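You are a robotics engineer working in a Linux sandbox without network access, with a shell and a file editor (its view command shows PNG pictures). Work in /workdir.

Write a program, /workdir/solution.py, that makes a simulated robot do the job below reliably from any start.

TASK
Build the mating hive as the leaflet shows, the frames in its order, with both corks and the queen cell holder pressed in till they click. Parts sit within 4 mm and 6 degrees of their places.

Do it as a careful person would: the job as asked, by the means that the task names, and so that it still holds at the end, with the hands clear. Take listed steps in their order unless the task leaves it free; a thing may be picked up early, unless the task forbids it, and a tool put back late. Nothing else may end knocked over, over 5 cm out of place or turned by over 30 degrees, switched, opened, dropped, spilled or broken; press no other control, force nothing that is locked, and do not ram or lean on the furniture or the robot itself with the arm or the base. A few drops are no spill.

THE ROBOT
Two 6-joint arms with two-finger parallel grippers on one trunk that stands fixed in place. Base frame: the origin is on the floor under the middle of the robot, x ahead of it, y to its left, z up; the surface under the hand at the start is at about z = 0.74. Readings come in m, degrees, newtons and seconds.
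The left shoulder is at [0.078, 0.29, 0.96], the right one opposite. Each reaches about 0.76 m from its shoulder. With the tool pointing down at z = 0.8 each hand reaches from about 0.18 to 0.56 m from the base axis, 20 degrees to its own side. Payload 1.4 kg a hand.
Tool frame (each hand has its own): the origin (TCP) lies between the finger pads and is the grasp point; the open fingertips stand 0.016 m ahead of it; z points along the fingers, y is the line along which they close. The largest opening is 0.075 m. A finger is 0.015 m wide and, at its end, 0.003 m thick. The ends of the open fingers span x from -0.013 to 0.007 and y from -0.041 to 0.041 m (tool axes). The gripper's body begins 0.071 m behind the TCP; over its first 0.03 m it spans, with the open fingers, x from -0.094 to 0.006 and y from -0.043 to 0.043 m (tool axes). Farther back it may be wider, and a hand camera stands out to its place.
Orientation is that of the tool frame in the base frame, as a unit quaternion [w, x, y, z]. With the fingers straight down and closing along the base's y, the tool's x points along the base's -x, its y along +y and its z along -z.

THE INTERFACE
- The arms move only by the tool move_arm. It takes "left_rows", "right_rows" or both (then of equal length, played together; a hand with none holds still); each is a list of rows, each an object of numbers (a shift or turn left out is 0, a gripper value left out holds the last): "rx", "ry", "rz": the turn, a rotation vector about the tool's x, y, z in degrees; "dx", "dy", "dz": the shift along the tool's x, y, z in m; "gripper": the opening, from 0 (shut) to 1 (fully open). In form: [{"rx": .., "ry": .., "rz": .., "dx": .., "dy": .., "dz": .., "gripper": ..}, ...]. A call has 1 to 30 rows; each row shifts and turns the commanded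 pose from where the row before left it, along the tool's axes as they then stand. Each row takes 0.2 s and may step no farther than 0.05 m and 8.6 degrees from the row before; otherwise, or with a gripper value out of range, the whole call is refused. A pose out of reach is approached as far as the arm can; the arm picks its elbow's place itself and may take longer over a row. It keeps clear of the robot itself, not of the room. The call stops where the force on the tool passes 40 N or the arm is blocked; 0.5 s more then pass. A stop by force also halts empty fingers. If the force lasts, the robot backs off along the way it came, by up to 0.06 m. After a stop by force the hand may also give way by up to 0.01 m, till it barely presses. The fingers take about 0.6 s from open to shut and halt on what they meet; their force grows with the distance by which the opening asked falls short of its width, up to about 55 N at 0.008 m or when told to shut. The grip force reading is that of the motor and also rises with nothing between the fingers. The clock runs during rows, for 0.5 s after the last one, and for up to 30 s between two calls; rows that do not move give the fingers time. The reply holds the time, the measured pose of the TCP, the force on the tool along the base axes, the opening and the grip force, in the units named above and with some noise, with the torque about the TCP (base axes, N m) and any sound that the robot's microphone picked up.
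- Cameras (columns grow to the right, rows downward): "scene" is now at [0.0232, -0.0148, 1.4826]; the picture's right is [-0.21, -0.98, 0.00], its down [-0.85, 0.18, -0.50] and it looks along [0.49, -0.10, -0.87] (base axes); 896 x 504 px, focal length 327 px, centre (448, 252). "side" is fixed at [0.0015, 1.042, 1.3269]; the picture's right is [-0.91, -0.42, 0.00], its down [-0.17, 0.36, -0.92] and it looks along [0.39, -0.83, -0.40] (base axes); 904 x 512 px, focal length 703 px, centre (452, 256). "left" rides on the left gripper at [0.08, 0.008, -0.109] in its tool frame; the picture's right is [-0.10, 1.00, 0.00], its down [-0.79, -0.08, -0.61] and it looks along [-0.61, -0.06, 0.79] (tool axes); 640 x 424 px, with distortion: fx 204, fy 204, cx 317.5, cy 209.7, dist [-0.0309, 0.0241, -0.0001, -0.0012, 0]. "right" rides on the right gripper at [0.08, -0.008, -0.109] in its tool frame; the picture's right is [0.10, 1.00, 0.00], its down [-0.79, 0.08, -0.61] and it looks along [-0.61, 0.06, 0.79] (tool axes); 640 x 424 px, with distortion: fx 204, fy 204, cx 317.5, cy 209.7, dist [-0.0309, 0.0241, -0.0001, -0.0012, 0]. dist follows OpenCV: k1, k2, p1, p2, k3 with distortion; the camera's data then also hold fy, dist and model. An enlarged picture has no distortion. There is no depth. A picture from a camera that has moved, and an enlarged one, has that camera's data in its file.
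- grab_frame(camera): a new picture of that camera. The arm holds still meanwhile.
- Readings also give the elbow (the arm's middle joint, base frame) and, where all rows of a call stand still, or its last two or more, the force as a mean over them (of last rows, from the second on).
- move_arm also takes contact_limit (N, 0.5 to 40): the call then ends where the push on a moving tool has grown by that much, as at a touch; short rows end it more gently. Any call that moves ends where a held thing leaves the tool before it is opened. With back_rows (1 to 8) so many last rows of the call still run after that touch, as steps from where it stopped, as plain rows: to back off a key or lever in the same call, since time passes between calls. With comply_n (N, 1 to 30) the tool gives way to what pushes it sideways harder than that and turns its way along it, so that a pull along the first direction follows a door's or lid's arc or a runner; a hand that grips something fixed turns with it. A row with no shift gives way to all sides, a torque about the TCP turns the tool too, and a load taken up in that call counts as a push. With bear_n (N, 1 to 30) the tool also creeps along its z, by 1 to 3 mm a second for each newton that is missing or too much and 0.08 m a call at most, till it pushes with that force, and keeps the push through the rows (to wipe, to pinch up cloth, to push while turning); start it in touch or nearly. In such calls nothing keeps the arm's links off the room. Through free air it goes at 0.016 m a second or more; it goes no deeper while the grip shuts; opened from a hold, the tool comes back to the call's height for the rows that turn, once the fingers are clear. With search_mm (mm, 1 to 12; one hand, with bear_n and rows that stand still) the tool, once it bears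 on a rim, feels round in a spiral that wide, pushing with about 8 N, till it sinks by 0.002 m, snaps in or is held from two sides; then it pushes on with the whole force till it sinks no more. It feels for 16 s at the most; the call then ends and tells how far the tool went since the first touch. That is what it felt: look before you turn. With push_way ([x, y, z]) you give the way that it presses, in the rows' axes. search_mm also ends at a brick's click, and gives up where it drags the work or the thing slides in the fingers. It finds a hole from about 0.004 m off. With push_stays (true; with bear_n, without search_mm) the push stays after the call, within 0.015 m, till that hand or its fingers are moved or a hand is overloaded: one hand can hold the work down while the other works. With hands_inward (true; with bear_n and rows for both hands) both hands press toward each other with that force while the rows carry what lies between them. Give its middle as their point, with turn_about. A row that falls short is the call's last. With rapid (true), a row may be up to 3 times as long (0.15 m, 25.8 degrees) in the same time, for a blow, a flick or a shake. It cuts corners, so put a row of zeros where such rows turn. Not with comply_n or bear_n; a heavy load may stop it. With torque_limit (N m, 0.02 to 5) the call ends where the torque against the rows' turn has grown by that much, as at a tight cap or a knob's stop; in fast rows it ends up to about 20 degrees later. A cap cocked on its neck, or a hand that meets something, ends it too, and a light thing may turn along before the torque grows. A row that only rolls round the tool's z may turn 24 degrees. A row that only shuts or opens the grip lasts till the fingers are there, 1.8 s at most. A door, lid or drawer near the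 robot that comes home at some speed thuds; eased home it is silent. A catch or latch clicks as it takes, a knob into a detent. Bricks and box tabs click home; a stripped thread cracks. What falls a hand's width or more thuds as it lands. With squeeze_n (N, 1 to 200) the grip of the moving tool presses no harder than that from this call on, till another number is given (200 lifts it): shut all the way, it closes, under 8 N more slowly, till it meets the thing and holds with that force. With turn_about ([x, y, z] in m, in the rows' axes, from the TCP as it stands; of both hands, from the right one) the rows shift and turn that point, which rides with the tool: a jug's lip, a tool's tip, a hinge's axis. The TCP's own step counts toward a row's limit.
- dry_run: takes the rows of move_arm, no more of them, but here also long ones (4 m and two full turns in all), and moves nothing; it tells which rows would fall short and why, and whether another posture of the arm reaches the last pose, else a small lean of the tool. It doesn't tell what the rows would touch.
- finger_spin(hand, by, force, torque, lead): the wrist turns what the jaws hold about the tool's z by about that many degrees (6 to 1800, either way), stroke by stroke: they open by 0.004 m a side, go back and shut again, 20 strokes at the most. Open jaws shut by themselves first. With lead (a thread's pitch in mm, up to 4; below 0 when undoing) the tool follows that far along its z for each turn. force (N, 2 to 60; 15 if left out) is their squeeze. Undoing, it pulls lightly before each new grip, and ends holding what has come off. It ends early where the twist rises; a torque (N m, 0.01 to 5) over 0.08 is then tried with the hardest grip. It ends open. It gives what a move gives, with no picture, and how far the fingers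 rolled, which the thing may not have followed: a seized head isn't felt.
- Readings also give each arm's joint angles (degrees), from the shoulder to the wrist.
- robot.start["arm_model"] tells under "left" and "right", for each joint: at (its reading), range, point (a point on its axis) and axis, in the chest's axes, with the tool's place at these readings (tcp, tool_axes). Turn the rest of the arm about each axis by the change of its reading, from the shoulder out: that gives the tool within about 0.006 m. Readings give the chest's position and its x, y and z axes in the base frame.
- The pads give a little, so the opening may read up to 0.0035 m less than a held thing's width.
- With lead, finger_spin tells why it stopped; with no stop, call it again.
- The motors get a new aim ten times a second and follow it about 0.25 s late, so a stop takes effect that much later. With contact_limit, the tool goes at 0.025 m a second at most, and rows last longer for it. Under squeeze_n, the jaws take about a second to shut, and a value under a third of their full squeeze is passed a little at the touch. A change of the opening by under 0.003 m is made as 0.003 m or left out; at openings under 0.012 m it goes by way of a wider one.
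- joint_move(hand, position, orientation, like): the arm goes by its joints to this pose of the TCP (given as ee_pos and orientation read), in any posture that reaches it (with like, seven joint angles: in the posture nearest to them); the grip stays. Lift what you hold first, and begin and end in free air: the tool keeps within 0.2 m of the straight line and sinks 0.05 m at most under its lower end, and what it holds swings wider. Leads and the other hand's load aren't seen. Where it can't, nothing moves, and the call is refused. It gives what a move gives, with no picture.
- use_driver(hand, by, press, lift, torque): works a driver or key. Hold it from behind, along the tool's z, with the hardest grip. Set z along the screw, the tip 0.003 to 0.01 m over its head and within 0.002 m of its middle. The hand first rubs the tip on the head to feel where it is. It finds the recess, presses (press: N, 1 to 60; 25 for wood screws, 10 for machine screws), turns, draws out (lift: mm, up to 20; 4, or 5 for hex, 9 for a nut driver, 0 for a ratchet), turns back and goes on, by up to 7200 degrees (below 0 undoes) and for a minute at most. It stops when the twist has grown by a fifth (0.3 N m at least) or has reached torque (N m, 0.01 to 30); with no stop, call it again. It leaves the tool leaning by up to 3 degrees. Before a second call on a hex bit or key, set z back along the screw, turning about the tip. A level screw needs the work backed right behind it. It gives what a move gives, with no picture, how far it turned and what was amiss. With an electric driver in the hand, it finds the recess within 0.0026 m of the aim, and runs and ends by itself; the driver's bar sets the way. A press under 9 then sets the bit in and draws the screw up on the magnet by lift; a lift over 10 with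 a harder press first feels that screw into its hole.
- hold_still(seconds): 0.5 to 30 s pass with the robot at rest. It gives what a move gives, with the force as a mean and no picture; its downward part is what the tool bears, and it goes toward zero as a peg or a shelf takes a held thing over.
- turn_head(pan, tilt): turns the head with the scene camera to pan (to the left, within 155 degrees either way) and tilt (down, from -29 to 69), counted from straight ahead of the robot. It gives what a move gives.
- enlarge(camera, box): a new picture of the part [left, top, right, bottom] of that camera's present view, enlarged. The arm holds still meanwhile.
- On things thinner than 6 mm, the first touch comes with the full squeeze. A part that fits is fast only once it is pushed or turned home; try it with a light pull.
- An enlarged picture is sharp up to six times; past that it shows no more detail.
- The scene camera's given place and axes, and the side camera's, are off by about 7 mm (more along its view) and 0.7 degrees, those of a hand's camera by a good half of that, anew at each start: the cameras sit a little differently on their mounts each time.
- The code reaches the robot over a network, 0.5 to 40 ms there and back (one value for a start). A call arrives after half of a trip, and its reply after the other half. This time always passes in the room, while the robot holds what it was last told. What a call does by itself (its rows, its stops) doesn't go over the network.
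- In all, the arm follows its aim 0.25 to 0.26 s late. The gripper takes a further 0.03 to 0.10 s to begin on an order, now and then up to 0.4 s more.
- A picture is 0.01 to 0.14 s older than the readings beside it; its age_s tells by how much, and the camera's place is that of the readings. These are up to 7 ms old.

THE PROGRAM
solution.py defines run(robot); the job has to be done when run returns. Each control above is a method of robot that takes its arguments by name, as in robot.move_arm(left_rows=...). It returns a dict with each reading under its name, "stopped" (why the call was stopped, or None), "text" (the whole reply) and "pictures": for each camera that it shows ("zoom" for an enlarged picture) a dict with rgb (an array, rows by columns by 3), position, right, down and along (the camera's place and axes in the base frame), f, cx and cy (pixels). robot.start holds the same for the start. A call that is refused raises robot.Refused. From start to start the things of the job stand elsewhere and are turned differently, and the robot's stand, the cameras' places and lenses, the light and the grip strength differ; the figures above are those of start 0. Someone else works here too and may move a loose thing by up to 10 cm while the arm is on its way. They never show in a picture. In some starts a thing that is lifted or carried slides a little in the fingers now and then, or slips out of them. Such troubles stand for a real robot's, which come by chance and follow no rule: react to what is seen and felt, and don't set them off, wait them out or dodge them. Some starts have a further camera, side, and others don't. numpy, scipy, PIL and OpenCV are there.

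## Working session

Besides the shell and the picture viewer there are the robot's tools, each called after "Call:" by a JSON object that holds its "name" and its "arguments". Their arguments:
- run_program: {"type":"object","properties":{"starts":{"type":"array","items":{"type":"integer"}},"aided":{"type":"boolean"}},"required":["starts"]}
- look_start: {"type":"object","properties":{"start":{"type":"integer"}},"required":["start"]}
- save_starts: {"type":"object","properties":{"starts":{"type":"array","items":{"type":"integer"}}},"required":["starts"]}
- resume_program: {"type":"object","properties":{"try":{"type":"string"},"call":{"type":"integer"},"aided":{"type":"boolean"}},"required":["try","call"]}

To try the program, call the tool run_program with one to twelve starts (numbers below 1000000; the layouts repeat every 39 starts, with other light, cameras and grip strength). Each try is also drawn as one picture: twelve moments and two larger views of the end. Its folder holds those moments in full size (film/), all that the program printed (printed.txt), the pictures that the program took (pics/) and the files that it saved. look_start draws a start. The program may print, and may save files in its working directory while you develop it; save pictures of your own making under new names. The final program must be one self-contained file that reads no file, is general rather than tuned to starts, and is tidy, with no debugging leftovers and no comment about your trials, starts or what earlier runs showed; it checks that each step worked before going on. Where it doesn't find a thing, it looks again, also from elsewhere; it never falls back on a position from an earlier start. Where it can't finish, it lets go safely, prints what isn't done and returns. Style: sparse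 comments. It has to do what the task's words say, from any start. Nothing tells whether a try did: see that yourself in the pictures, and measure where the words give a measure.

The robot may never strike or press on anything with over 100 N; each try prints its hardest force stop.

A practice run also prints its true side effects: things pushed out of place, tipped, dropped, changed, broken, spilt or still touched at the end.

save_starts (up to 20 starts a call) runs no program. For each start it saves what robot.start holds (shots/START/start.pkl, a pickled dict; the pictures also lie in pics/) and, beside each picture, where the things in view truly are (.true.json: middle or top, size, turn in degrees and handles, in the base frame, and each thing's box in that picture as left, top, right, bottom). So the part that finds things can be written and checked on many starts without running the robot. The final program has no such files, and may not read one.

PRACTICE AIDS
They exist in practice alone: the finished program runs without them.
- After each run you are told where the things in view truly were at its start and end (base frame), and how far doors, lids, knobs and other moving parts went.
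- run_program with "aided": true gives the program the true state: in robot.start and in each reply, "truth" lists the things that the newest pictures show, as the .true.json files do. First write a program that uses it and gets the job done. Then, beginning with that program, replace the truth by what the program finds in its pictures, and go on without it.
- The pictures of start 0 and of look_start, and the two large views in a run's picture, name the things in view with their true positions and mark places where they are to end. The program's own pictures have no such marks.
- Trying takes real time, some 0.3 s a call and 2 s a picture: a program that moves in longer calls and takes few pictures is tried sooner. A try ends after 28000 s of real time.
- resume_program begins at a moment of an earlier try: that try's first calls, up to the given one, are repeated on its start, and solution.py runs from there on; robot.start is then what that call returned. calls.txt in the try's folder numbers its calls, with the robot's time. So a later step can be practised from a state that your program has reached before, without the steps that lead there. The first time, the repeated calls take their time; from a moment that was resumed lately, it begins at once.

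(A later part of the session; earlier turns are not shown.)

```bash
cd /workdir; cat src/k_build.py; cat z_debug.py; cat build.py
```

```text
# ---------------------------------------------------------------- getting at things

class Fetcher(Handler):
    def planner(self, part, place, step=None):
        room = self.world.room([part], step) if step else self.room([part])
        return Planner(self.arms, room, part.name, alike(part.name, place), way_in(part.name), self.world.top())

    def outlook(self, spots, weight):
        """The arm and pose from which the hand's camera sees the most of some weighted spots, and those that it sees."""
        room, options = self.room(), []
        for arm in self.arms:
            aims = spots[RNG.choice(len(spots), 600, p=weight / weight.sum())]
            Ts = np.array([tool_pose(aim, RNG.normal(0, 0.35, 3) - Z, RNG.normal(0, 1, 3)) @ at(-50, 0, -RNG.uniform(90, 230)) for aim in aims])
            q, spare = arm.solve(Ts)
            Ts, q = Ts[spare > 5], q[spare > 5]
            for T in Ts[room.clear(arm, q, arm.width, 3)][:80]:
                eye = eyes_of(T[None])[0]
                x, y, z = ((spots - eye) @ T[:3, :3]).T
                seen = (-0.5 * z < x) & (x < 0.2 * z) & (np.abs(y) < 0.6 * z) & (z < 0.42) & (eye[2] - spots[:, 2] > 0.7 * z)
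                seen[seen] = room.shows(eye, spots[seen])
                options.append((weight @ seen, arm, T, seen))
        if not any(o[0] for o in options):
            raise Snag('no place to look from')
        return max(options, key=lambda o: o[0])[1:]

    def scan(self, names):
        """Looks from close by for parts that are missing or doubtful."""
        world = self.world
        doubtful = [t for t in world.known() if t.name in names and not t.sure and t.base is None]
        world.things = [t for t in world.things if t not in doubtful]
        spots, weight = world.nooks(np.array(self.robot.start['pictures']['scene']['position']))
        for thing in doubtful:
            weight += 50 * np.exp(-np.sum((spots - thing.centre)[:, :2] ** 2, 1) / 0.03 ** 2)
        for _ in range(10):
            if not set(names) & set(world.missing()):
                return
            arm, T, seen = self.outlook(spots, weight)
            self.park(arm.other)
            self.reach(arm, T)
            self.look(arm, np.vstack([spots[seen], spots[seen] + 0.03 * Z, arm.T[:3, 3]]))
            world.search(arm.view, arm.body(), fallen=True, least=0.65)
            weight[seen] *= 0.02

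    def fetch(self, part, plan):
        """Takes a part in whatever way it can be had and sets it down where there is room."""
        arm = plan.chain
        self.park(arm.other)
        if not self.sight(arm, part, plan.hold):
            return
        G = self.close_on(arm, part, plan.hold)
        if arm.width < 1.5 * MM:
            raise Snag('the fingers missed the %s' % part.name)
        arm.load, arm.G, arm.hold = part, G, Holds(G, arm.width, max(plan.hold.opening, arm.width + 0.01), 0)
        arm.source, part.sure = (None, part.T), False
        arm.glide(shifted(arm.T, 0.03 * Z))
        self.reach(arm, shifted(plan.S, 0.03 * Z) @ G)
        self.look(arm, carry(arm.T, [(0.06, 0.12, 0.06), (0.06, -0.12, 0.06), (0, 0, 0)]))
        self.lower(arm, shifted(plan.S, 0.002 * Z))
        self.scan([part.name])

    def shove(self, thing, hardship, gain):
        """Drags or pushes a thing over the table, if that makes it less hard to deal with."""
        plan = Slider(self.arms, self.world, thing).best(hardship, gain)
        if not np.isfinite(plan.cost):
            return False
        arm, hold, first = plan.chain, plan.hold, thing.T
        self.park(arm.other)
        if not self.sight(arm, thing, hold):
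            return True
        if plan.kind == 'drag':
            self.close_on(arm, thing, hold)
            arm.glide(shifted(arm.T, 3 * MM * Z))
            arm.glide(shifted(plan.end, 3 * MM * Z), 0.005)
            arm.glide(shifted(arm.T, -2 * MM * Z))
            arm.grip(hold.width + 2 * MM, hold.opening)
        else:
            back = -0.01 * unit((plan.end - first @ hold.A)[:3, 3])
            self.reach(arm, shifted(thing.T @ hold.A, back + 0.02 * Z))
            self.see_part(arm, thing, 0.3)
            arm.glide(shifted(thing.T @ hold.A, back))
            arm.glide(thing.T @ inv(first) @ plan.end, 0.004)
            arm.glide(shifted(arm.T, back + 0.01 * Z))
        self.world.move(thing, plan.S)
        arm.glide(arm.T @ at(0, 0, -STAND_OFF))
        self.world.review(self.overview())
        return True

    def free(self, part, place, step=None):
        """Does something to make a part easier to take. Tells whether there was anything to do."""
        planner = self.planner(part, place)
        if part.name in SMALL:
            plan = planner.aside(planner.picks(part.T, [0.03 * Z], rough_grips(part.name)), part.T, self.planner(part, place, step))
            if np.isfinite(plan.cost):
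                self.fetch(part, plan)
                return True
        return part.base is None and self.shove(part, planner.hardship, 1)

    def shift_hive(self, hardship, gain):
        """Moves the hive so that it is less hard to deal with, but never far from where it stood."""
        def bounded(S):
            return hardship(S) + [1000 * (shift > 0.047 or angle > 20) for shift, angle in (gap(T, self.first_place) for T in S)]

        return self.shove(self.world['hive'], bounded, gain)

    def easy(self, part, place):
        planner = self.planner(part, place, part.name)
        picks = planner.picks(part.T, way_out(part))
        return sum(np.sum(h.cost < 4) for h in picks.values()) > 3 and np.isfinite(planner.plan(picks).cost)

    def sort_out(self, up_to=1.0):
        """Moves the small parts that won't be easy to take when their turn comes. Returns those that stay hard."""
        stuck = []
        for name, local in {name: local for name, local in STEPS if name in SMALL}.items():
            place = self.world.place(local)
            for _ in range(4):
                hard = [t for t in self.world.known() if t.name == name and t.centre[0] < up_to and not self.easy(t, place)]
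                if not any(self.free(part, place, name) for part in hard):
                    stuck += hard
                    break
        return stuck

    def prepare(self):
        """Sees to it that the parts and their places can be got at, before the walls stand in the way."""
        world, x = self.world, self.first_place[0, 3]
        self.scan(list(DEPTH))
        if x > 0.552 or any(t.centre[0] > x for t in self.sort_out()):
            world.site, ends = shifted(self.first_place, -0.043 * X), np.array([0.14 * X, -0.14 * X])
            self.sort_out(x)
            for _ in range(4):
                if not self.shift_hive(lambda S: np.linalg.norm(placed(S, ends) - carry(world.site, ends), axis=(1, 2)) / MM, 7):
                    break
            world.site = None
            self.sort_out()


# ---------------------------------------------------------------- the work

class Builder(Fetcher):
    def begin(self):
        world = self.world
        for arm in self.arms:
            arm.glide(shifted(arm.T, Z * max(0, 1.0 - arm.T[2, 3])))
        for pan, tilt in ((-8, 57), (-16, 53), (2, 53)):
            view = self.overview(pan, tilt)
            world.survey(view)
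            if all(world[name] for name in ('hive', 'stand', 'rack', 'roof', 'crown board')):
                break
        if not world['hive']:
            raise Snag('the hive is not to be seen')
        world.search(view)
        self.first_place = world['hive'].T
        for arm in self.arms:
            self.calibrate(arm)

    def advance(self, part, parent, local):
        """Brings a part to its place, or some way towards it."""
        planner, seen = self.planner(part, parent.T @ local), parent.T
        arm = next((a for a in self.arms if a.load is part), None)
        there = part.base is self.world['hive'] and np.linalg.norm((part.T - parent.T @ local)[:2, 3]) < 4 * MM
        if there and part.name in PRESSED and part.T[2, 2] > 0.98:
            return self.press(part, parent.T @ local)
        plan = planner.plan(planner.picks(part.T, way_out(part)) if arm is None else {arm: arm.hold[None]})
        if arm is None and part.name not in SMALL and plan.cost > 14:
            plan = cheapest([plan, planner.plan(planner.picks(part.T, way_out(part), rough_grips(part.name)))])
        if not np.isfinite(plan.cost):
            if arm is not None:
                return self.put_aside(arm)
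            if any(planner.ends().values()):
                done = self.free(part, parent.T @ local)
            else:
                done = self.shift_hive(lambda S: planner.hardship(S @ inv(self.world['hive'].T) @ parent.T @ local), 1)
            if not done:
                raise Snag('no way to get at the %s' % part.name)
            return
        if arm is None:
            arm = plan.chain
            self.park(arm.other)
            if not self.sight(arm, part, plan.hold):
                return
            part.home = there and any(np.abs(part.off(T)).max() < 2.5 for T in alike(part.name, parent.T @ local))
            if part.home:
                return
            self.pick(arm, part, plan.hold)
        while plan.kind == 'hand over':
            self.hand_over(arm, plan)
            arm, plan = plan.taker, plan.then
        if plan.kind == 'place':
            self.insert(arm, parent, inv(seen) @ plan.S)
        else:
            self.set_down(arm, plan.S)

    def put_aside(self, arm):
        part = arm.load
        planner = self.planner(part, part.T)
        poses = [group[0].T for group in rests(part.name, True)]
        for T in poses + [part.T] if part.sure else [part.T] + poses:
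            plan = planner.aside({arm: arm.hold[None]}, T, planner)
            if np.isfinite(plan.cost):
                self.reach(arm, shifted(plan.S, 0.03 * Z) @ arm.G)
                return self.lower(arm, plan.S)
        raise Snag('no room to put the %s down' % part.name)

    def withdraw(self, arm):
        """Draws a hand, with what it holds, out from between the things."""
        part = arm.load
        if part is not None and (arm.lost or arm.width < arm.hold.width - 5 * MM):
            arm.load, part.sure, (part.base, part.T) = None, False, arm.source
        if arm.load is None and np.abs(arm.q - PARKED).max() > 5:
            arm.grip(max(arm.width, arm.opening))
            arm.glide(arm.T @ at(0, 0, -STAND_OFF))
        elif arm.load is not None:
            room = self.room()
            lifts = [shifted(arm.T, Z * h * MM) for h in range(0, 140, 10)]
            q, spare = arm.solve(lifts)
            done = room.clear(arm, q, arm.width, 1, arm.carried()) | (np.roll(spare, -1) < -2)
            arm.glide(lifts[done.argmax() if done.any() else -1], 0.005)

    def recover(self):
        """Clears the hands away and takes stock."""
        for arm in sorted(self.arms, key=lambda a: a.load is not None):
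            self.withdraw(arm)
            self.park(arm)
        holder = next((a for a in self.arms if a.load), None)
        if holder and not holder.load.sure:
            self.put_aside(holder)
        elif holder:
            if self.see_load(holder, None, self.world['hive'], slack(self.world['hive']) * 3):
                return
            self.go(holder, PARKED)
        self.world.review(self.overview())

    def persist(self, action, *args):
        reason = None
        for _ in range(8):
            try:
                if reason:
                    self.recover()
                return action(*args)
            except (Snag, self.robot.Refused) as snag:
                reason = snag
        raise Snag(reason)

    def step(self, name, local):
        world, hive = self.world, self.world['hive']
        parent, spot = world[PARENT.get(name, 'hive')], carry(hive.T @ local, 0 * Z)
        if parent is not hive:
            local = inv(dict(STEPS)[parent.name]) @ local
            if parent.name == 'crown board' and parent.T[:3, 0] @ hive.T[:3, 0] < 0:
                local = turn(Z, 180) @ local
        for _ in range(12):
            if not any(a.load for a in self.arms) and not any(t.name == name and not t.home and (t.sure or t.base) for t in world.known()):
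                self.scan([name])
            parts = [a.load for a in self.arms if a.load] or [t for t in world.known() if t.name == name and not t.home]
            if not parts:
                raise Snag('the %s is not to be seen' % name)
            part = min(parts, key=lambda t: np.linalg.norm(t.centre - spot) + (t.base is not hive and not t.sure))
            self.advance(part, parent, local)
            if part.home:
                return
        raise Snag('the %s does not come within reach' % name)

    def finish(self):
        """Lets go of what is still held and takes the hands away."""
        for arm in sorted(self.arms, key=lambda a: a.load is not None):
            with contextlib.suppress(Snag, self.robot.Refused):
                if arm.load is not None:
                    self.withdraw(arm)
                if arm.load is not None:
                    self.put_aside(arm)
                self.park(arm)

    def build(self):
        left = list(STEPS)
        try:
            self.begin()
            with contextlib.suppress(Snag):
                self.persist(self.prepare)
            while left:
                self.persist(self.step, *left[0])
                left.pop(0)
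        except (Snag, self.robot.Refused) as snag:
            print('Stopped: %s. Not in place: %s.' % (snag, ', '.join(name for name, _ in left)))
        self.finish()


def run(robot):
    Builder(robot).build()


# ======== dev only
import pickle, time, os, sys, traceback
from PIL import Image
np.set_printoptions(precision=1, suppress=True, linewidth=200)
LOG = open('log.txt', 'w'); T00 = time.time()
class Spy:
    def __init__(s, robot): s.r = robot; s.n = 0; s.start = robot.start; s.Refused = robot.Refused; s.last = robot.start
    def __getattr__(s, k):
        def f(**kw):
            s.n += 1; r = getattr(s.r, k)(**kw)
            if 'clock' in r and k not in ('enlarge', 'grab_frame'): s.last = r
            if r.get('truth'): s.truth = r['truth']
            if r.get('stopped'): log('STOPPED', r['stopped'])
            t = r.get('text', '')
            if 'bear_n' in kw: log('BEAR', {k: v for k, v in kw.items() if 'rows' not in k}, [ln[:400] for ln in t.split('\n') if not ln.startswith(('left_', 'right_', 'chest', 'head', 'clock'))])
            else:
                for ln in t.split('\n'):
                    if any(w in ln.lower() for w in ('sound', 'click', 'thud', 'heard', 'short', 'crack')): log('TEXT', ln[:200])
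            return r
        return f
def log(*a): print('%4d' % SPY.n, *a, file=LOG, flush=True)
def draw(v, things, hiders=(), most=1500):
    im = v.rgb.copy()
    e = Edges(v, things, hiders, 4, most)
    if len(e.uv):
        f, s = e.match(np.zeros(len(e.uv)), 2)
        for (u, w), ok in zip(np.round(e.uv).astype(int), (np.abs(f) < 1.6) & (s > 0.15)):
            im[w:w + 2, u:u + 2] = (0, 255, 255) if ok else (255, 0, 255)
    return im
def d6(A, B):
    D = inv(A) @ B
    return np.r_[D[:3, 3] * 1e3, np.degrees(rotvec(D))]
def w6(A, B): return np.r_[(B - A)[:3, 3] * 1e3, np.degrees(rotvec(B @ inv(A)))]
def wrap(cls, name, before=None, after=None):
    f = getattr(cls, name)
    def g(*a, **k):
        c = before(*a, **k) if before else None
        r = f(*a, **k)
        if after: after(c, r, *a, **k)
        return r
    setattr(cls, name, g)
def _pic(c, r, arm, *a, **k): arm.lastview = r
wrap(Arm, 'picture', after=_pic)
def _b(b, arm, pts, target=None, *a, **k): return arm.T, arm.G, target and target.T, time.process_time(), state(b), (arm.hand, pts, target and b.world.things.index(target), a, k)
def _a(c, r, b, arm, pts, target=None, *a, **k):
    sh = r; held = r.get(arm.load)
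    s = 'look %s f%d arm%s m%.2f' % (arm.hand[0], arm.lastview.f, w6(c[0], arm.T), merit_of(sh) if sh else -1)
    if target is not None: s += ' | %s %.2f/%d %s' % (target.name, *sh.get(target, (0, 0)), w6(c[2], target.T))
    if arm.load is not None: s += ' | held %.2f/%d %s' % (*held, d6(c[1], arm.G))
    log(s, '%.1fs' % (time.process_time() - c[3]))
    Image.fromarray(draw(arm.lastview, [t for t in b.world.known() if t.name != 'leaflet'], gripper(arm.T, arm.width) + gripper(arm.other.T, arm.other.width))).save('o%04d.jpg' % SPY.n, quality=80)
    pickle.dump(dict(st=c[4], args=c[5], after=state(b), pic={**arm.lastview.pic, 'rgb': cv2.imencode('.png', arm.lastview.rgb)[1]}), open('l%04d.pkl' % SPY.n, 'wb'))
wrap(Builder, 'look', _b, _a)
wrap(View, '__init__', after=lambda c, r, v, pic: setattr(v, 'pic', {k: pic[k] for k in ('f', 'cx', 'cy', 'position', 'along', 'down')}))
def _g(c, r, arm, T, *a, **k): log('  glide', arm.hand[0], 'err', w6(T, arm.T), 'F', arm.force)
wrap(Arm, 'glide', after=_g)
wrap(Arm, 'grip', after=lambda c, r, arm, *w: log('  grip', arm.hand[0], np.array(w) * 1e3, '->%.1f' % (arm.width * 1e3)))
wrap(Builder, 'go', lambda *a: time.process_time(), lambda c, r, b, arm, q, *a: log('  go', arm.hand[0], q.round(0), 'qerr', arm.q - q, '%.1fs' % (time.process_time() - c)))
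wrap(Arm, 'bear', lambda arm, *a, **k: arm.T, lambda c, r, arm, *a, **k: log('  bear moved', w6(c, arm.T), 'F', arm.force, 'tool z', arm.T[:3, 2], 'w %.1f' % (arm.width * 1e3)))
def note(name):
    wrap(Builder, name, lambda b, *a: log('NOTE', name, *[getattr(x, 'name', getattr(x, 'hand', '')) for x in a], *[x.centre * 1e3 for x in a if isinstance(x, Thing)], *[x for x in a if isinstance(x, list) and len(x) < 3]))
for _n in ('fetch', 'shove', 'scan', 'press', 'put_aside', 'hand_over', 'set_down', 'finish', 'prepare'): note(_n)
wrap(Slider, 'best', after=lambda c, p, sl, *a: log('NOTE slide', p.kind, p.cost, p.chain and p.chain.hand, p.S is not None and w6(sl.thing.T, p.S)))
def _cf(b, arm, part, place): log('  before confirm', w6(place(), part.T)); return place
wrap(Builder, 'confirm', _cf)
def _se(c, r, w, view, *a, **k):
    log('NOTE search', [(t.name, t.centre * 1e3, t.T[2, :3], t.sure) for t in w.things if t not in c], 'missing', w.missing())
    Image.fromarray(draw(view, w.known(), most=400)).save('s%04d.jpg' % SPY.n, quality=85)
wrap(World, 'search', lambda w, *a, **k: list(w.things), _se)
def _p(c, p, pl, starts):
    if np.isfinite(p.cost):
        G = p.hold.G; log('PLAN', pl.name, p.chain.hand, p.kind, '%.1f' % p.cost, carry(G, [0, 0, .008]) * 1e3, 'xyz'[np.abs(G[:3, 1]).argmax()], 'z', G[:3, 2], 'S', p.S[:3, 3] * 1e3, '%.1fs' % (time.process_time() - c))
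    else: log('PLAN', pl.name, 'NONE', [len(h) for h in starts.values()])
wrap(Planner, 'plan', lambda *a: time.process_time(), _p)
wrap(Builder, 'insert', after=lambda c, r, b, arm, *a: log('INSERTED', 'clicked' * arm.clicked))
wrap(Arm, 'find_fingers', lambda arm: arm.eye, lambda c, r, arm: log('fingers', r, d6(c, arm.eye)))
def _rv(c, r, w, view):
    log('REVIEW missing', w.missing(), [(t.name, t.centre * 1e3) for t in w.known() if t not in c or gap(c[t], t.T)[0] > 0.002])
    Image.fromarray(draw(view, w.known(), most=400)).save('r%04d.jpg' % SPY.n, quality=85)
wrap(World, 'review', lambda w, v: {t: t.T for t in w.known()}, _rv)
wrap(Builder, 'recover', lambda b: log('RECOVER', traceback.format_exc().strip().split('\n')[-1], [f.name for f in traceback.extract_tb(sys.exc_info()[2]) if f.name != 'g']))
def state(b):
    w = b.world; idx = {id(t): i for i, t in enumerate(w.things)}
    return pickle.dumps(dict(things=[{**{k: v for k, v in t.__dict__.items() if k not in ('shape', 'base')}, 'base': idx.get(id(t.base))} for t in w.things],
              world={k: v for k, v in w.__dict__.items() if k != 'things'}, builder={k: v for k, v in b.__dict__.items() if k not in ('robot', 'world', 'arms')},
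              arms=[{**{k: v for k, v in a.__dict__.items() if k not in ('robot', 'other', 'load', 'lastview', 'view', 'hold', 'source')}, 'load': idx.get(id(a.load)), 'hold': a.hold.__dict__ if a.load else None} for a in b.arms]))
def save(b, tag):
    pickle.dump(dict(st=state(b), lens={h: {**b.robot.start['pictures'][h]} for h in HANDS}, n=SPY.n, tag=tag), open('ck_%s.pkl' % tag, 'wb'))
def restore(b, st):
    st = pickle.loads(st); w = b.world; w.things = []
    for d in st['things']:
        t = Thing(d['name'], SHAPES[d['name']]); t.__dict__.update(d); w.things.append(t)
    for t in w.things: t.base = None if t.base is None else w.things[t.base]
    w.__dict__.update(st['world']); b.__dict__.update(st['builder'])
    for a, d in zip(b.arms, st['arms']):
        a.__dict__.update(d)
        if a.load is not None: a.load = w.things[a.load]; a.hold = Holds(**a.hold)
def load(robot, st):
    robot.start = {**robot.start, 'pictures': st['lens']}
    b = Builder(robot); restore(b, st['st'])
    for a in b.arms: a.note(robot.start)
    return b
def run(robot):
    global SPY
    skip = SKIP + PER.get(tuple(robot.start['left_ee_pos']), [])
    SPY = robot = Spy(robot)
    try:
        if CKPT:
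            st = pickle.loads(CKPT); SPY.n = st['n']; b = load(robot, st); first = int(st['tag'])
        else:
            b = Builder(robot); b.begin(); first = -1
        if first < 0:
            save(b, '-1')
            try: b.persist(b.prepare)
            except Snag as e: log('SKIPPED prepare', e)
        for k, (name, local) in enumerate(STEPS):
            if k < first or k > LAST or k in skip: continue
            save(b, '%02d' % k); log('STEP', k, name, 'real %.0fs clock %.0f' % (time.time() - T00, SPY.last['clock']))
            try: b.persist(b.step, name, local)
            except Snag as e:
                if any(a.load for a in b.arms) or 'wall' in name or 'crown' in name: raise
                log('SKIPPED', name, e); print('SKIPPED', name)
        save(b, '%02d' % (LAST + 1))
    except Exception as e:
        log('FAILED', traceback.format_exc()[-900:]); save(b, 'fail'); print('FAILED', repr(e)[:200])
    b.finish()
    log('END real %.0fs' % (time.time() - T00), [(t.name, t.centre * 1e3) for t in b.world.known() if t.name in ('hive', 'roof')])
"""build.py [final] | [last=N] [skip=a,b] [ck=path] [extra=file]"""
import sys,glob,zlib,base64
a=dict(x.split('=') if '=' in x else (x,1) for x in sys.argv[1:])
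s=''.join(open(f).read() for f in sorted(glob.glob('src/[a-x]_*.py')))
if 'final' not in a:
    s+=open('z_debug.py').read()
    s+='\nLAST=%s\nSKIP=[%s]\n'%(a.get('last',99),a.get('skip',''))
    import pickle
    s+='PER=%r\n'%{tuple(pickle.load(open('shots/%s/start.pkl'%k,'rb'))['left_ee_pos']):v for k,v in eval(a.get('per','{}')).items()}
    if 'ck' in a:
        import pickle
        st=pickle.load(open(a['ck'],'rb'))
        for h in st['lens']: st['lens'][h]['rgb']=st['lens'][h]['rgb']*0
        print('resume at call',st['n'])
        s+='import zlib,base64\nCKPT=zlib.decompress(base64.b85decode(%r))\n'%base64.b85encode(zlib.compress(pickle.dumps(st)))
    else: s+='CKPT=None\n'
    if 'extra' in a: s+=open(a['extra']).read()
compile(s,'solution.py','exec')
open('solution.py','w').write(s)
```

```bash
cd /workdir; cat src/f_world.py src/g_hand.py
```

```text
# ---------------------------------------------------------------- the job and the things on the table

FRAME_ORDER = ['feeder', 'honey frame', 'dark frame', 'dark frame', 'dark frame', 'honey frame', 'wax frame', 'dummy']
BAR_PAINT = {'feeder': 'green', 'honey frame': 'yellow', 'dark frame': 'red', 'wax frame': 'white', 'dummy': 'blue'}
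ENTRANCE, VENT, CROWN = at(125, 0, 24) @ turn(Z, 90), at(-125, 0, 24) @ turn(Z, -90), at(0, 0, 116)

# The leaflet's steps: each part and its place in the hive, whose x points to the landing board.
STEPS = ([('side wall', at(0, 57, 24)), ('side wall', at(0, -57, 24)), ('vent wall', VENT), ('entrance wall', ENTRANCE),
          ('vent slide', VENT @ at(0, -7.2, 0)), ('entrance slide', ENTRANCE @ at(0, -7.2, 0))]
         + [(name, at(28 * k - 98, 0, 36) @ turn(Z, 90)) for k, name in enumerate(FRAME_ORDER)]
         + [('crown board', CROWN), ('cork', CROWN @ at(-84, 0, 0.2)), ('cork', CROWN @ at(84, 0, 0.2)),
            ('holder', CROWN @ at(0, 0, 6)), ('roof', at(0, 0, 104))])

# How far above its place a part is clear of what guides it (mm), and the turns that leave it the same.
DEPTH = {'side wall': 104, 'vent wall': 104, 'entrance wall': 104, 'vent slide': 36, 'entrance slide': 36, 'crown board': 12,
         'cork': 6, 'holder': 23, 'roof': 24, **dict.fromkeys(BAR_PAINT, 80)}
GATE = {'holder': 6, **dict.fromkeys(BAR_PAINT, 12)}
PRESSED, ROUND = ('cork', 'holder'), ('cork', 'holder', 'crown board')
PARENT = {'vent slide': 'vent wall', 'entrance slide': 'entrance wall', 'cork': 'crown board', 'holder': 'crown board'}
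TURNS = {'side wall': 2, 'crown board': 2, 'roof': 2, 'cork': 12, 'holder': 12, **dict.fromkeys(BAR_PAINT, 2)}


def alike(name, T):
    n = TURNS.get(name, 1)
    return [T @ turn(Z, 360 * k / n) for k in range(n)]


def way_in(name):
    return [Z * (DEPTH[name] + 8) * s * MM for s in ((0.5, 1) if DEPTH[name] > 30 else (1,))]


def way_out(thing):
    lift = 84 if thing.base and thing.base.name == 'rack' else 30
    return way_in(thing.name) if thing.base and thing.base.name == 'hive' else [Z * lift * MM]


def slack(thing):
    """The ways in which a thing may be off from where it is thought to be."""
    if thing.base is not None:
        play = {'stand': ((2.5, 0.6, 0.1), (1.2, 0.1, 0.4)), 'rack': ((1.5, 2, 0.2), (1.5, 0.1, 1))}
        return leeway(*play.get(thing.base.name, ((0.6, 0.6, 0.2 if thing.home else 2), (0.4, 0.4, 0.3))), thing.T)
    if thing.name not in DEPTH:
        return leeway((2.5, 2.5, 0.2), (0.03, 0.03, 0.7))
    level = thing.T[2, 2] > 0.999 and thing.sure
    return leeway((3, 3, 0.3), (0.2, 0.2, 1.5)) if level else leeway((3, 3, 1.5), (4, 4, 4))


RACK_SLOTS = [at(0, 36 * k - 126, 12) for k in range(8)]
STAND_SLOTS = [('side wall', at(0, 50, 8)), ('side wall', at(0, 98, 8)), ('entrance wall', at(62, 0, 8)), ('vent wall', at(-62, 0, 8))]
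ANY_FRAME = frame_shape('any', [block(102, 15, (68, 80), 'any'), block(88, 14, (0, 68), 'comb')])
TOP_BAR = {name: frame_shape(paint, [block(102, 20 if name == 'feeder' else 15, (68, 80), paint)]) for name, paint in BAR_PAINT.items()}
PLATFORM = Thing('platform', Shape([block((-150, 172), 950, (810, 832), 'black')]), np.eye(4))
WALL = Shape([block((0, 1000), (-300, 0), (1690, 1700), 'black')])

FLAT = [Y, -Y]
SLIDE_RESTS = [(0, 1, .4), (0, 1, -.1), -Y, X, -X, (.8, .6, .2), (-.8, .6, .2)]
RESTS = {'entrance slide': SLIDE_RESTS, 'vent slide': SLIDE_RESTS, 'holder': [(1, 0, .2)], 'cork': [Z, X]}


def rests(name, fallen=False):
    """The ways in which a thing may lie on the table."""
    ups = RESTS.get(name, [Z])
    if fallen and ('wall' in name or name in BAR_PAINT):
        ups = [Z] + FLAT
    if fallen and name in PRESSED:
        ups = ups + [-Z]
    return [[Thing(name, SHAPES[name], lying(SHAPES[name], up))] for up in ups]


def filled(name, content):
    return [[Thing(name, SHAPES[name], np.eye(4))] + [Thing(n, SHAPES.get(n, ANY_FRAME), T) for n, T in content]]


def upright(T, z=None):
    return pose((T[0, 3], T[1, 3], T[2, 3] if z is None else z), turn(Z, yaw_of(T)))


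class World:
    """What is known of the things on the table."""

    def __init__(self):
        self.things, self.site = [], None
        self.level, self.table = np.eye(4), np.zeros((0, 2))

    def __getitem__(self, name):
        return next((t for t in self.things if t.name == name), None)

    def known(self, but=()):
        return [t for t in self.things if t.T is not None and t not in but]

    def place(self, local):
        """Where a place in the hive will be once the hive stands at its site."""
        return (self['hive'].T if self.site is None else self.site) @ local

    def room(self, but=(), step=None):
        """The room as it is, or as it will be when the step with that part's name begins."""
        things = self.known(but)
        if step is not None:
            done = list(itertools.takewhile(lambda s: s[0] != step, STEPS))
            done.append(('hive', np.eye(4)))
            things = [t for t in things if t.name not in dict(done)] + [Thing(n, SHAPES[n], self.place(T)) for n, T in done]
        edge = min([-0.7] + [t.corners[:, 1].min() for t in self.known()]) - 0.02
        return Room(things + [PLATFORM] + [Thing('wall', WALL, pose(Y * edge))])

    def top(self):
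        """The sides of the part of the table that has been seen, bare or with things on it."""
        self.table = np.vstack([self.table] + [t.corners[:, :2] for t in self.known() if t.centre[2] < 0.82 and t.sure])
        hull = ConvexHull(self.table)
        self.table = self.table[hull.vertices]
        return hull.equations

    def family(self, thing):
        base = thing.base or thing
        return [base] + [t for t in self.known() if t.base is base]

    def add(self, things):
        for t in things[1:]:
            t.base = things[0]
        self.things += things

    def survey(self, view):
        """Finds the big things in a picture of the whole table and levels the camera by them."""
        colours = Colours(view, [PLATFORM])
        facing = lambda x: np.sin(x[:, 2]) < -0.85
        for groups, allowed, least in ((rests('roof'), anywhere, 0.6), (rests('crown board'), anywhere, 0.6), (rests('hive'), anywhere, 0.6),
                                       (filled('stand', STAND_SLOTS), anywhere, 0.65), (rests('leaflet'), facing, 0.3),
                                       (filled('rack', [('', T) for T in RACK_SLOTS]), anywhere, 0.5)):
            if self[groups[0][0].name] is None:
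                merit, things = find(colours, groups, self.known() + [PLATFORM], allowed, good=max(least + 0.25, 0.75))
                if merit > least:
                    self.add(self.read_rack(colours, things[0]) if things[0].name == 'rack' else things)
            colours.cover(self.known())
        bases = [t for t in self.known() if t.base is None]
        for base in bases:
            eye = view.T[:3, 3]
            foot = eye + (base.T[:3, 3] - eye) * (TABLE_Z - eye[2]) / (base.T[2, 3] - eye[2])
            self.move(base, pose(foot, upright(base.T)))
        for wide, slack in ((True, 3), (False, 3), (False, 2)):
            unknowns = [Unknown([view], view.T[:3, 3], leeway((0, 0, 7), (0.5, 0.5, 0)))]
            unknowns += [Unknown(self.family(b), b.centre, leeway((slack, slack, 0), (0, 0, 0.5))) for b in bases]
            fit([view], [t for t in self.known() if t.name != 'leaflet'], [PLATFORM], unknowns, 120, wide)
        self.level = inv(view.told) @ view.T
        grid = np.stack(np.meshgrid(np.arange(0.16, 0.8, 0.005), np.arange(-0.76, 0.5, 0.005), [TABLE_Z]), -1)[:, :, 0]
        wood = ndimage.median_filter((colours.like(0) * colours.open).ravel()[colours.index(grid)], 5) > 0.25
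        ours = np.all(grid[..., :2] @ self.top()[:, :2].T + self.top()[:, 2] < 0, -1)
        table = ndimage.binary_propagation(ours, mask=ours | ndimage.binary_opening(wood | ours, np.ones((7, 7))))
        self.table = np.vstack([self.table, grid[ndimage.binary_erosion(table, np.ones((3, 3)), 4), :2]])

    def review(self, view):
        """Checks the known things against a new picture of the whole table, and finds again what has moved."""
        def fits(kin, ways):
            before = [t.T for t in kin]
            shares = fit([view], kin, self.known(kin) + [PLATFORM], [Unknown(kin, kin[0].centre, ways)], 200, tries=2)
            good = merit_of(shares) > 0.55 or sum(n for _, n in shares.values()) < 20 and kin[0].sure
            if not good or gap(before[0], kin[0].T)[0] < 3 * MM:
                for t, T in zip(kin, before):
                    t.T = T
            return good

        for base in [t for t in self.known() if t.base is None and t.name != 'leaflet']:
            kin = self.family(base)
            if not fits(kin, leeway((4, 4, 0), (0, 0, 2))):
                if base.name in DEPTH:
                    self.things.remove(base)
                else:
                    self.trace(view, base, [PLATFORM])
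        for part in [t for t in self.known() if t.base is not None and not t.sure]:
            part.sure = fits([part], leeway((2, 1, 1), (1, 1, 1), part.T))
            if not part.sure:
                self.things.remove(part)
        self.search(view, fallen=True)

    def trace(self, view, base, hiders):
        """Looks for a thing, with all that it holds, near where it was."""
        kin = self.family(base)
        origin, hiders = inv(upright(base.T, TABLE_Z)), self.known(kin) + hiders
        merit, found = find(Colours(view, hiders), [[Thing(t.name, t.shape, origin @ t.T) for t in kin]], hiders, around(base.centre, 0.15))
        if merit > 0.6:
            self.move(base, found[0].T)
        return merit > 0.6

    def move(self, base, T):
        M = T @ inv(base.T)
        for t in self.family(base):
            t.T = M @ t.T

    @staticmethod
    def read_rack(colours, rack):
        """Tells the frames in the rack by the paint of their top bars, and which slots are empty."""
        like = np.zeros((len(RACK_SLOTS), len(FRAME_ORDER)))
        for k, slot in enumerate(RACK_SLOTS):
            bar = colours.index(carry(rack.T @ slot, [(x * MM, 0, 0.08) for x in range(-48, 49, 2)]))
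            like[k] = [np.percentile(colours.like(PAINTS.index(BAR_PAINT[name])).ravel()[bar], 70) for name in FRAME_ORDER]
        things = [rack]
        for k, n in zip(*linear_sum_assignment(-np.log(like + 0.003))):
            frame = Thing(FRAME_ORDER[n], SHAPES[FRAME_ORDER[n]], rack.T @ RACK_SLOTS[k])
            bar = Thing('bar', TOP_BAR[frame.name], frame.T)
            if merit_of(fit([colours.view], [bar], [rack], [Unknown([bar], bar.centre, leeway((1.5, 1.5, 0), (0, 0, 1)))], 200)) > 0.25:
                things.append(frame)
        return things

    def missing(self):
        names = [name for name, _ in STEPS] + ['tray']
        for t in self.known():
            if t.name in names:
                names.remove(t.name)
        return names

    def search(self, view, hiders=(), fallen=False, least=0.5):
        """Looks in a picture for the loose parts that aren't known yet, and takes the plainest first."""
        hiders = [PLATFORM] + list(hiders)
        colours = Colours(view, self.known() + hiders)
        found = {}
        while self.missing():
            for name in self.missing():
                if name not in found:
                    lean = 10 if 'slide' in name else 0.5 if name == 'tray' else 4 if name in PRESSED or fallen else 0.5
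                    found[name] = find(colours, rests(name, fallen), self.known() + hiders, anywhere, lean)
            merit, things = found.pop(max(self.missing(), key=lambda n: found[n][0]))
            if merit < least:
                break
            thing = things[0]
            thing.sure, thing.T = merit > 0.72, Room(self.known()).settled(thing, view.T[:3, 3])
            self.add(things)
            colours.cover(things)
            found = {n: f for n, f in found.items() if f[1] is None
                     or np.linalg.norm(f[1][0].centre - thing.centre) > thing.shape.radius + f[1][0].shape.radius}

    def nooks(self, eye):
        """Spots on the table where a part may lie, those that can't be seen from eye first."""
        spots = np.array(list(itertools.product(np.arange(0.18, 0.76, 0.016), np.arange(-0.8, 0.5, 0.016), [TABLE_Z + 0.008])))
        top, room = self.top(), self.room()
        spots = spots[np.all(spots[:, :2] @ top[:, :2].T + top[:, 2] < 0.06, 1) & room.over(spots[:, None], 1)]
        return spots, np.where(room.shows(eye, spots + 0.006 * unit(eye - spots.mean(0)) * (-1, -1, 0)), 0.02, 1)


# ---------------------------------------------------------------- the gripper and the room that it moves in

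def blade(rings, s):
    """A finger, from rings of (z, x of its back, thickness)."""
    return Shape([Solid([(x, s * (y + 0.25), z) for z, back, thick in pair for x in (back, 6) for y in (0, thick)], 'black')
                  for pair in zip(rings, rings[1:])])


FINGER_FACE = {s: blade(((15.6, -5.7, 2.45), (0, -19.6, 5.3), (-11.5, -26.1, 7.4), (-30, -38.7, 15.2), (-50, -60, 23.5)), s) for s in BOTH}
FINGER = {s: blade(((16, -6, 2.6), (-11.5, -33, 7.6), (-28, -51, 15), (-48, -93, 24), (-71, -95, 28)), s) for s in BOTH}
PALM = Shape([block((-95, 7), 90, (-101, -68), 'black'), peg(-44, 0, ((60, -166), (60, -101)), 'black')])
LENS = Shape([block((-15, 60), 24, (-136, -118), 'black'), block((60, 96), 44, (-142, -104), 'black')])


def gripper(T, width, fingers=FINGER):
    return [Thing('finger', fingers[s], T @ pose(Y * s * width / 2)) for s in BOTH] + [Thing('palm', PALM, T)]


def dots(shape, least, growth):
    """Points on a shape's surface, the farther from the origin the sparser, and their spacing."""
    rng = np.random.default_rng(0)
    pts = [shape.corners, shape.pts]
    for s in shape.hard:
        inner = np.sum(s.corners[rng.integers(len(s.corners), size=(3000, 3))] * rng.dirichlet(np.ones(3), 3000)[..., None], 1)
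        pts.append(inner[s.depth(inner) > -1e-4])
    pts = np.vstack(pts)
    pace = least * MM + growth * np.linalg.norm(pts, axis=1)
    free, keep = np.ones(len(pts), bool), []
    while free.any():
        keep.append(free.argmax())
        free &= np.linalg.norm(pts - pts[keep[-1]], axis=1) > pace[keep[-1]]
    return pts[keep], pace[keep]


class Hull:
    """Points on the gripper, which follow its opening."""

    def __init__(self, least, growth):
        finger, rest = dots(FINGER[1], least, growth), dots(Shape(PALM.hard + LENS.hard), least, growth)
        self.pts = np.vstack([finger[0], finger[0] * (1, -1, 1), rest[0]])
        self.size = np.concatenate([finger[1], finger[1], rest[1]])
        self.side = np.repeat([0.5, -0.5, 0], [len(finger[0]), len(finger[0]), len(rest[0])])

    def at(self, T, width):
        T = np.asarray(T)
        local = self.pts + (np.broadcast_to(width, len(T))[:, None] * self.side)[..., None] * Y
        return local @ T[:, :3, :3].transpose(0, 2, 1) + T[:, None, :3, 3]


FINE, COARSE = Hull(4, 0.14), Hull(7, 0.26)


def placed(Ts, pts):
    return pts @ Ts[:, :3, :3].transpose(0, 2, 1) + Ts[:, None, :3, 3]


def eyes_of(Ts):
    return placed(Ts, np.array([[0.08, 0, -0.109]]))[:, 0]


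def limbs(p):
    """Middles of balls of 5 cm radius round the arm's links, from the foot to the wrist."""
    steps = [(1, 2, s) for s in np.linspace(0, 1, 6)] + [(2, 3, s) for s in np.linspace(0.2, 1, 5)] + [(3, 4, 0.9)]
    return np.stack([p[:, 0] - 0.05 * Z] + [p[:, a] * (1 - s) + p[:, b] * s for a, b, s in steps], 1)


def balls(chain, q, width, load=np.zeros((0, 3))):
    """The whole arm and its load as balls: middles (n by k by 3) and radii."""
    T, points = chain.forward(q)
    return np.hstack([limbs(points), COARSE.at(T, width), placed(T, load)]), np.r_[np.full(13, 0.05), 0.45 * COARSE.size, np.full(len(load), 0.004)]


def apart(a, ra, b, rb):
    """The least gap between two sets of balls, for each of n cases."""
    a, b = a.astype(np.float32), b.astype(np.float32)
    square = np.sum(a * a, -1)[..., None] + np.sum(b * b, -1)[..., None, :] - 2 * a @ np.swapaxes(b, -1, -2)
    return (np.sqrt(np.maximum(square, 0)) - np.add.outer(ra, rb).astype(np.float32)).min((-1, -2))


MAST = np.array([(-0.01, 0, z) for z in np.arange(0.85, 1.5, 0.05)]), np.full(13, 0.05)


class Room:
    """The height of what stands on the table, also grown by some margins, in a grid of millimetres."""

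    LOW, CELLS = np.array([0.1, -0.95]), np.array([850, 1550])
    MARGINS = (1, 4, 10, 22, 46)
    GRADES = ((0, 1), (1, 2), (2, 2), (3, 3))

    def __init__(self, things):
        height = np.full(self.CELLS, 0, np.uint16)
        for thing in things:
            for solid in thing.shape.hard:
                corners = carry(thing.T, solid.corners)
                (a, b), (c, d) = self.cell(corners.min(0)), self.cell(corners.max(0)) + 1
                n = solid.planes[:, :3] @ thing.T[:3, :3].T
                x, y = (np.arange(a, c) * MM + self.LOW[0])[:, None], np.arange(b, d) * MM + self.LOW[1]
                top, bottom = np.full((c - a, d - b), corners[:, 2].max()), np.full((c - a, d - b), -1.0)
                for (nx, ny, nz), e in zip(n, solid.planes[:, 3] - n @ thing.T[:3, 3]):
                    z = -(nx * x + ny * y + e) / (nz if abs(nz) > 1e-6 else 1e-6)
                    top, bottom = (np.minimum(top, z), bottom) if nz > -1e-6 else (top, np.maximum(bottom, z))
                height[a:c, b:d] = np.maximum(height[a:c, b:d], np.where(top >= bottom, (top - TABLE_Z).clip(0) * 1e4, 0))
        self.height = height
        self.maps = np.array([cv2.dilate(height, np.ones((2 * round(0.85 * r) + 1,) * 2)) + 10 * r for r in self.MARGINS])

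    def cell(self, p):
        return ((p[..., :2] - self.LOW) / MM + 0.5).astype(np.int32).clip(0, self.CELLS - 1)

    def over(self, pts, margin):
        """Whether all points of each set are clear, by the margin with that index."""
        c = self.cell(pts)
        return np.all((pts[..., 2] - TABLE_Z) * 1e4 > self.maps[margin, c[..., 0], c[..., 1]], -1)

    def bare(self, pts):
        c = self.cell(pts)
        return np.all(self.maps[2, c[..., 0], c[..., 1]] == 10 * self.MARGINS[2], -1)

    def shows(self, eyes, spots):
        """Whether the lines of sight from eyes to spots are free."""
        way = eyes - spots
        way = way * np.minimum(1, 0.16 / way[..., 2:].clip(MM))
        return self.over((spots + 3 * MM * Z)[..., None, :] + way[..., None, :] * np.linspace(0.07, 1, 24)[:, None], 0)

    def settled(self, thing, eye):
        """The thing's lowest pose along the line of sight that is free of the table and of low things."""
        shifts = np.outer(np.arange(-15, 16) * MM, unit(eye - thing.centre))
        pts = carry(thing.T, thing.shape.pts) + shifts[:, None]
        ground = np.min([self.height[tuple(self.cell(pts + d).T)].T for d in 2 * MM * np.array([X, -X, Y, -Y])], 0) * 1e-4
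        free = np.all(pts[..., 2] > TABLE_Z - 0.4 * MM + np.where(ground < 0.035, ground, 0), 1)
        return shifted(thing.T, shifts[free.argmax()]) if free.any() else thing.T

    def clear(self, chain, q, width, grade, load=None):
        """Whether the arm, and points that it carries, are clear of the things and the robot at joint angles q."""
        width, grade = np.broadcast_to(width, len(q)), np.broadcast_to(grade, len(q))
        if len(q) > 500:
            return np.concatenate([self.clear(chain, *[a[k:k + 500] for a in (q, width, grade)], load) for k in range(0, len(q), 500)])
        T, points = chain.forward(q)
        arm, grades = limbs(points), np.array(self.GRADES)[grade]
        good = self.over(FINE.at(T, width), grades[:, (FINE.pts[:, 2] < -0.008).astype(int)]) & self.over(arm[:, 5:], 4)
        if load is not None:
            good &= self.over(placed(T, load), grades[:, :1])
        i = np.flatnonzero(good)
        hull = COARSE.at(T[i], width[i])
        if load is not None:
            hull = np.hstack([hull, placed(T[i], load)])
        size = np.full(hull.shape[1], 0.012)
        good[i] = ((apart(hull, size, arm[i, :8], np.full(8, 0.05)) > 0) & (apart(hull, size, *MAST) > 0.01)
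                   & (apart(arm[i, 4:], np.full(9, 0.05), *MAST) > 0))
        return good
```

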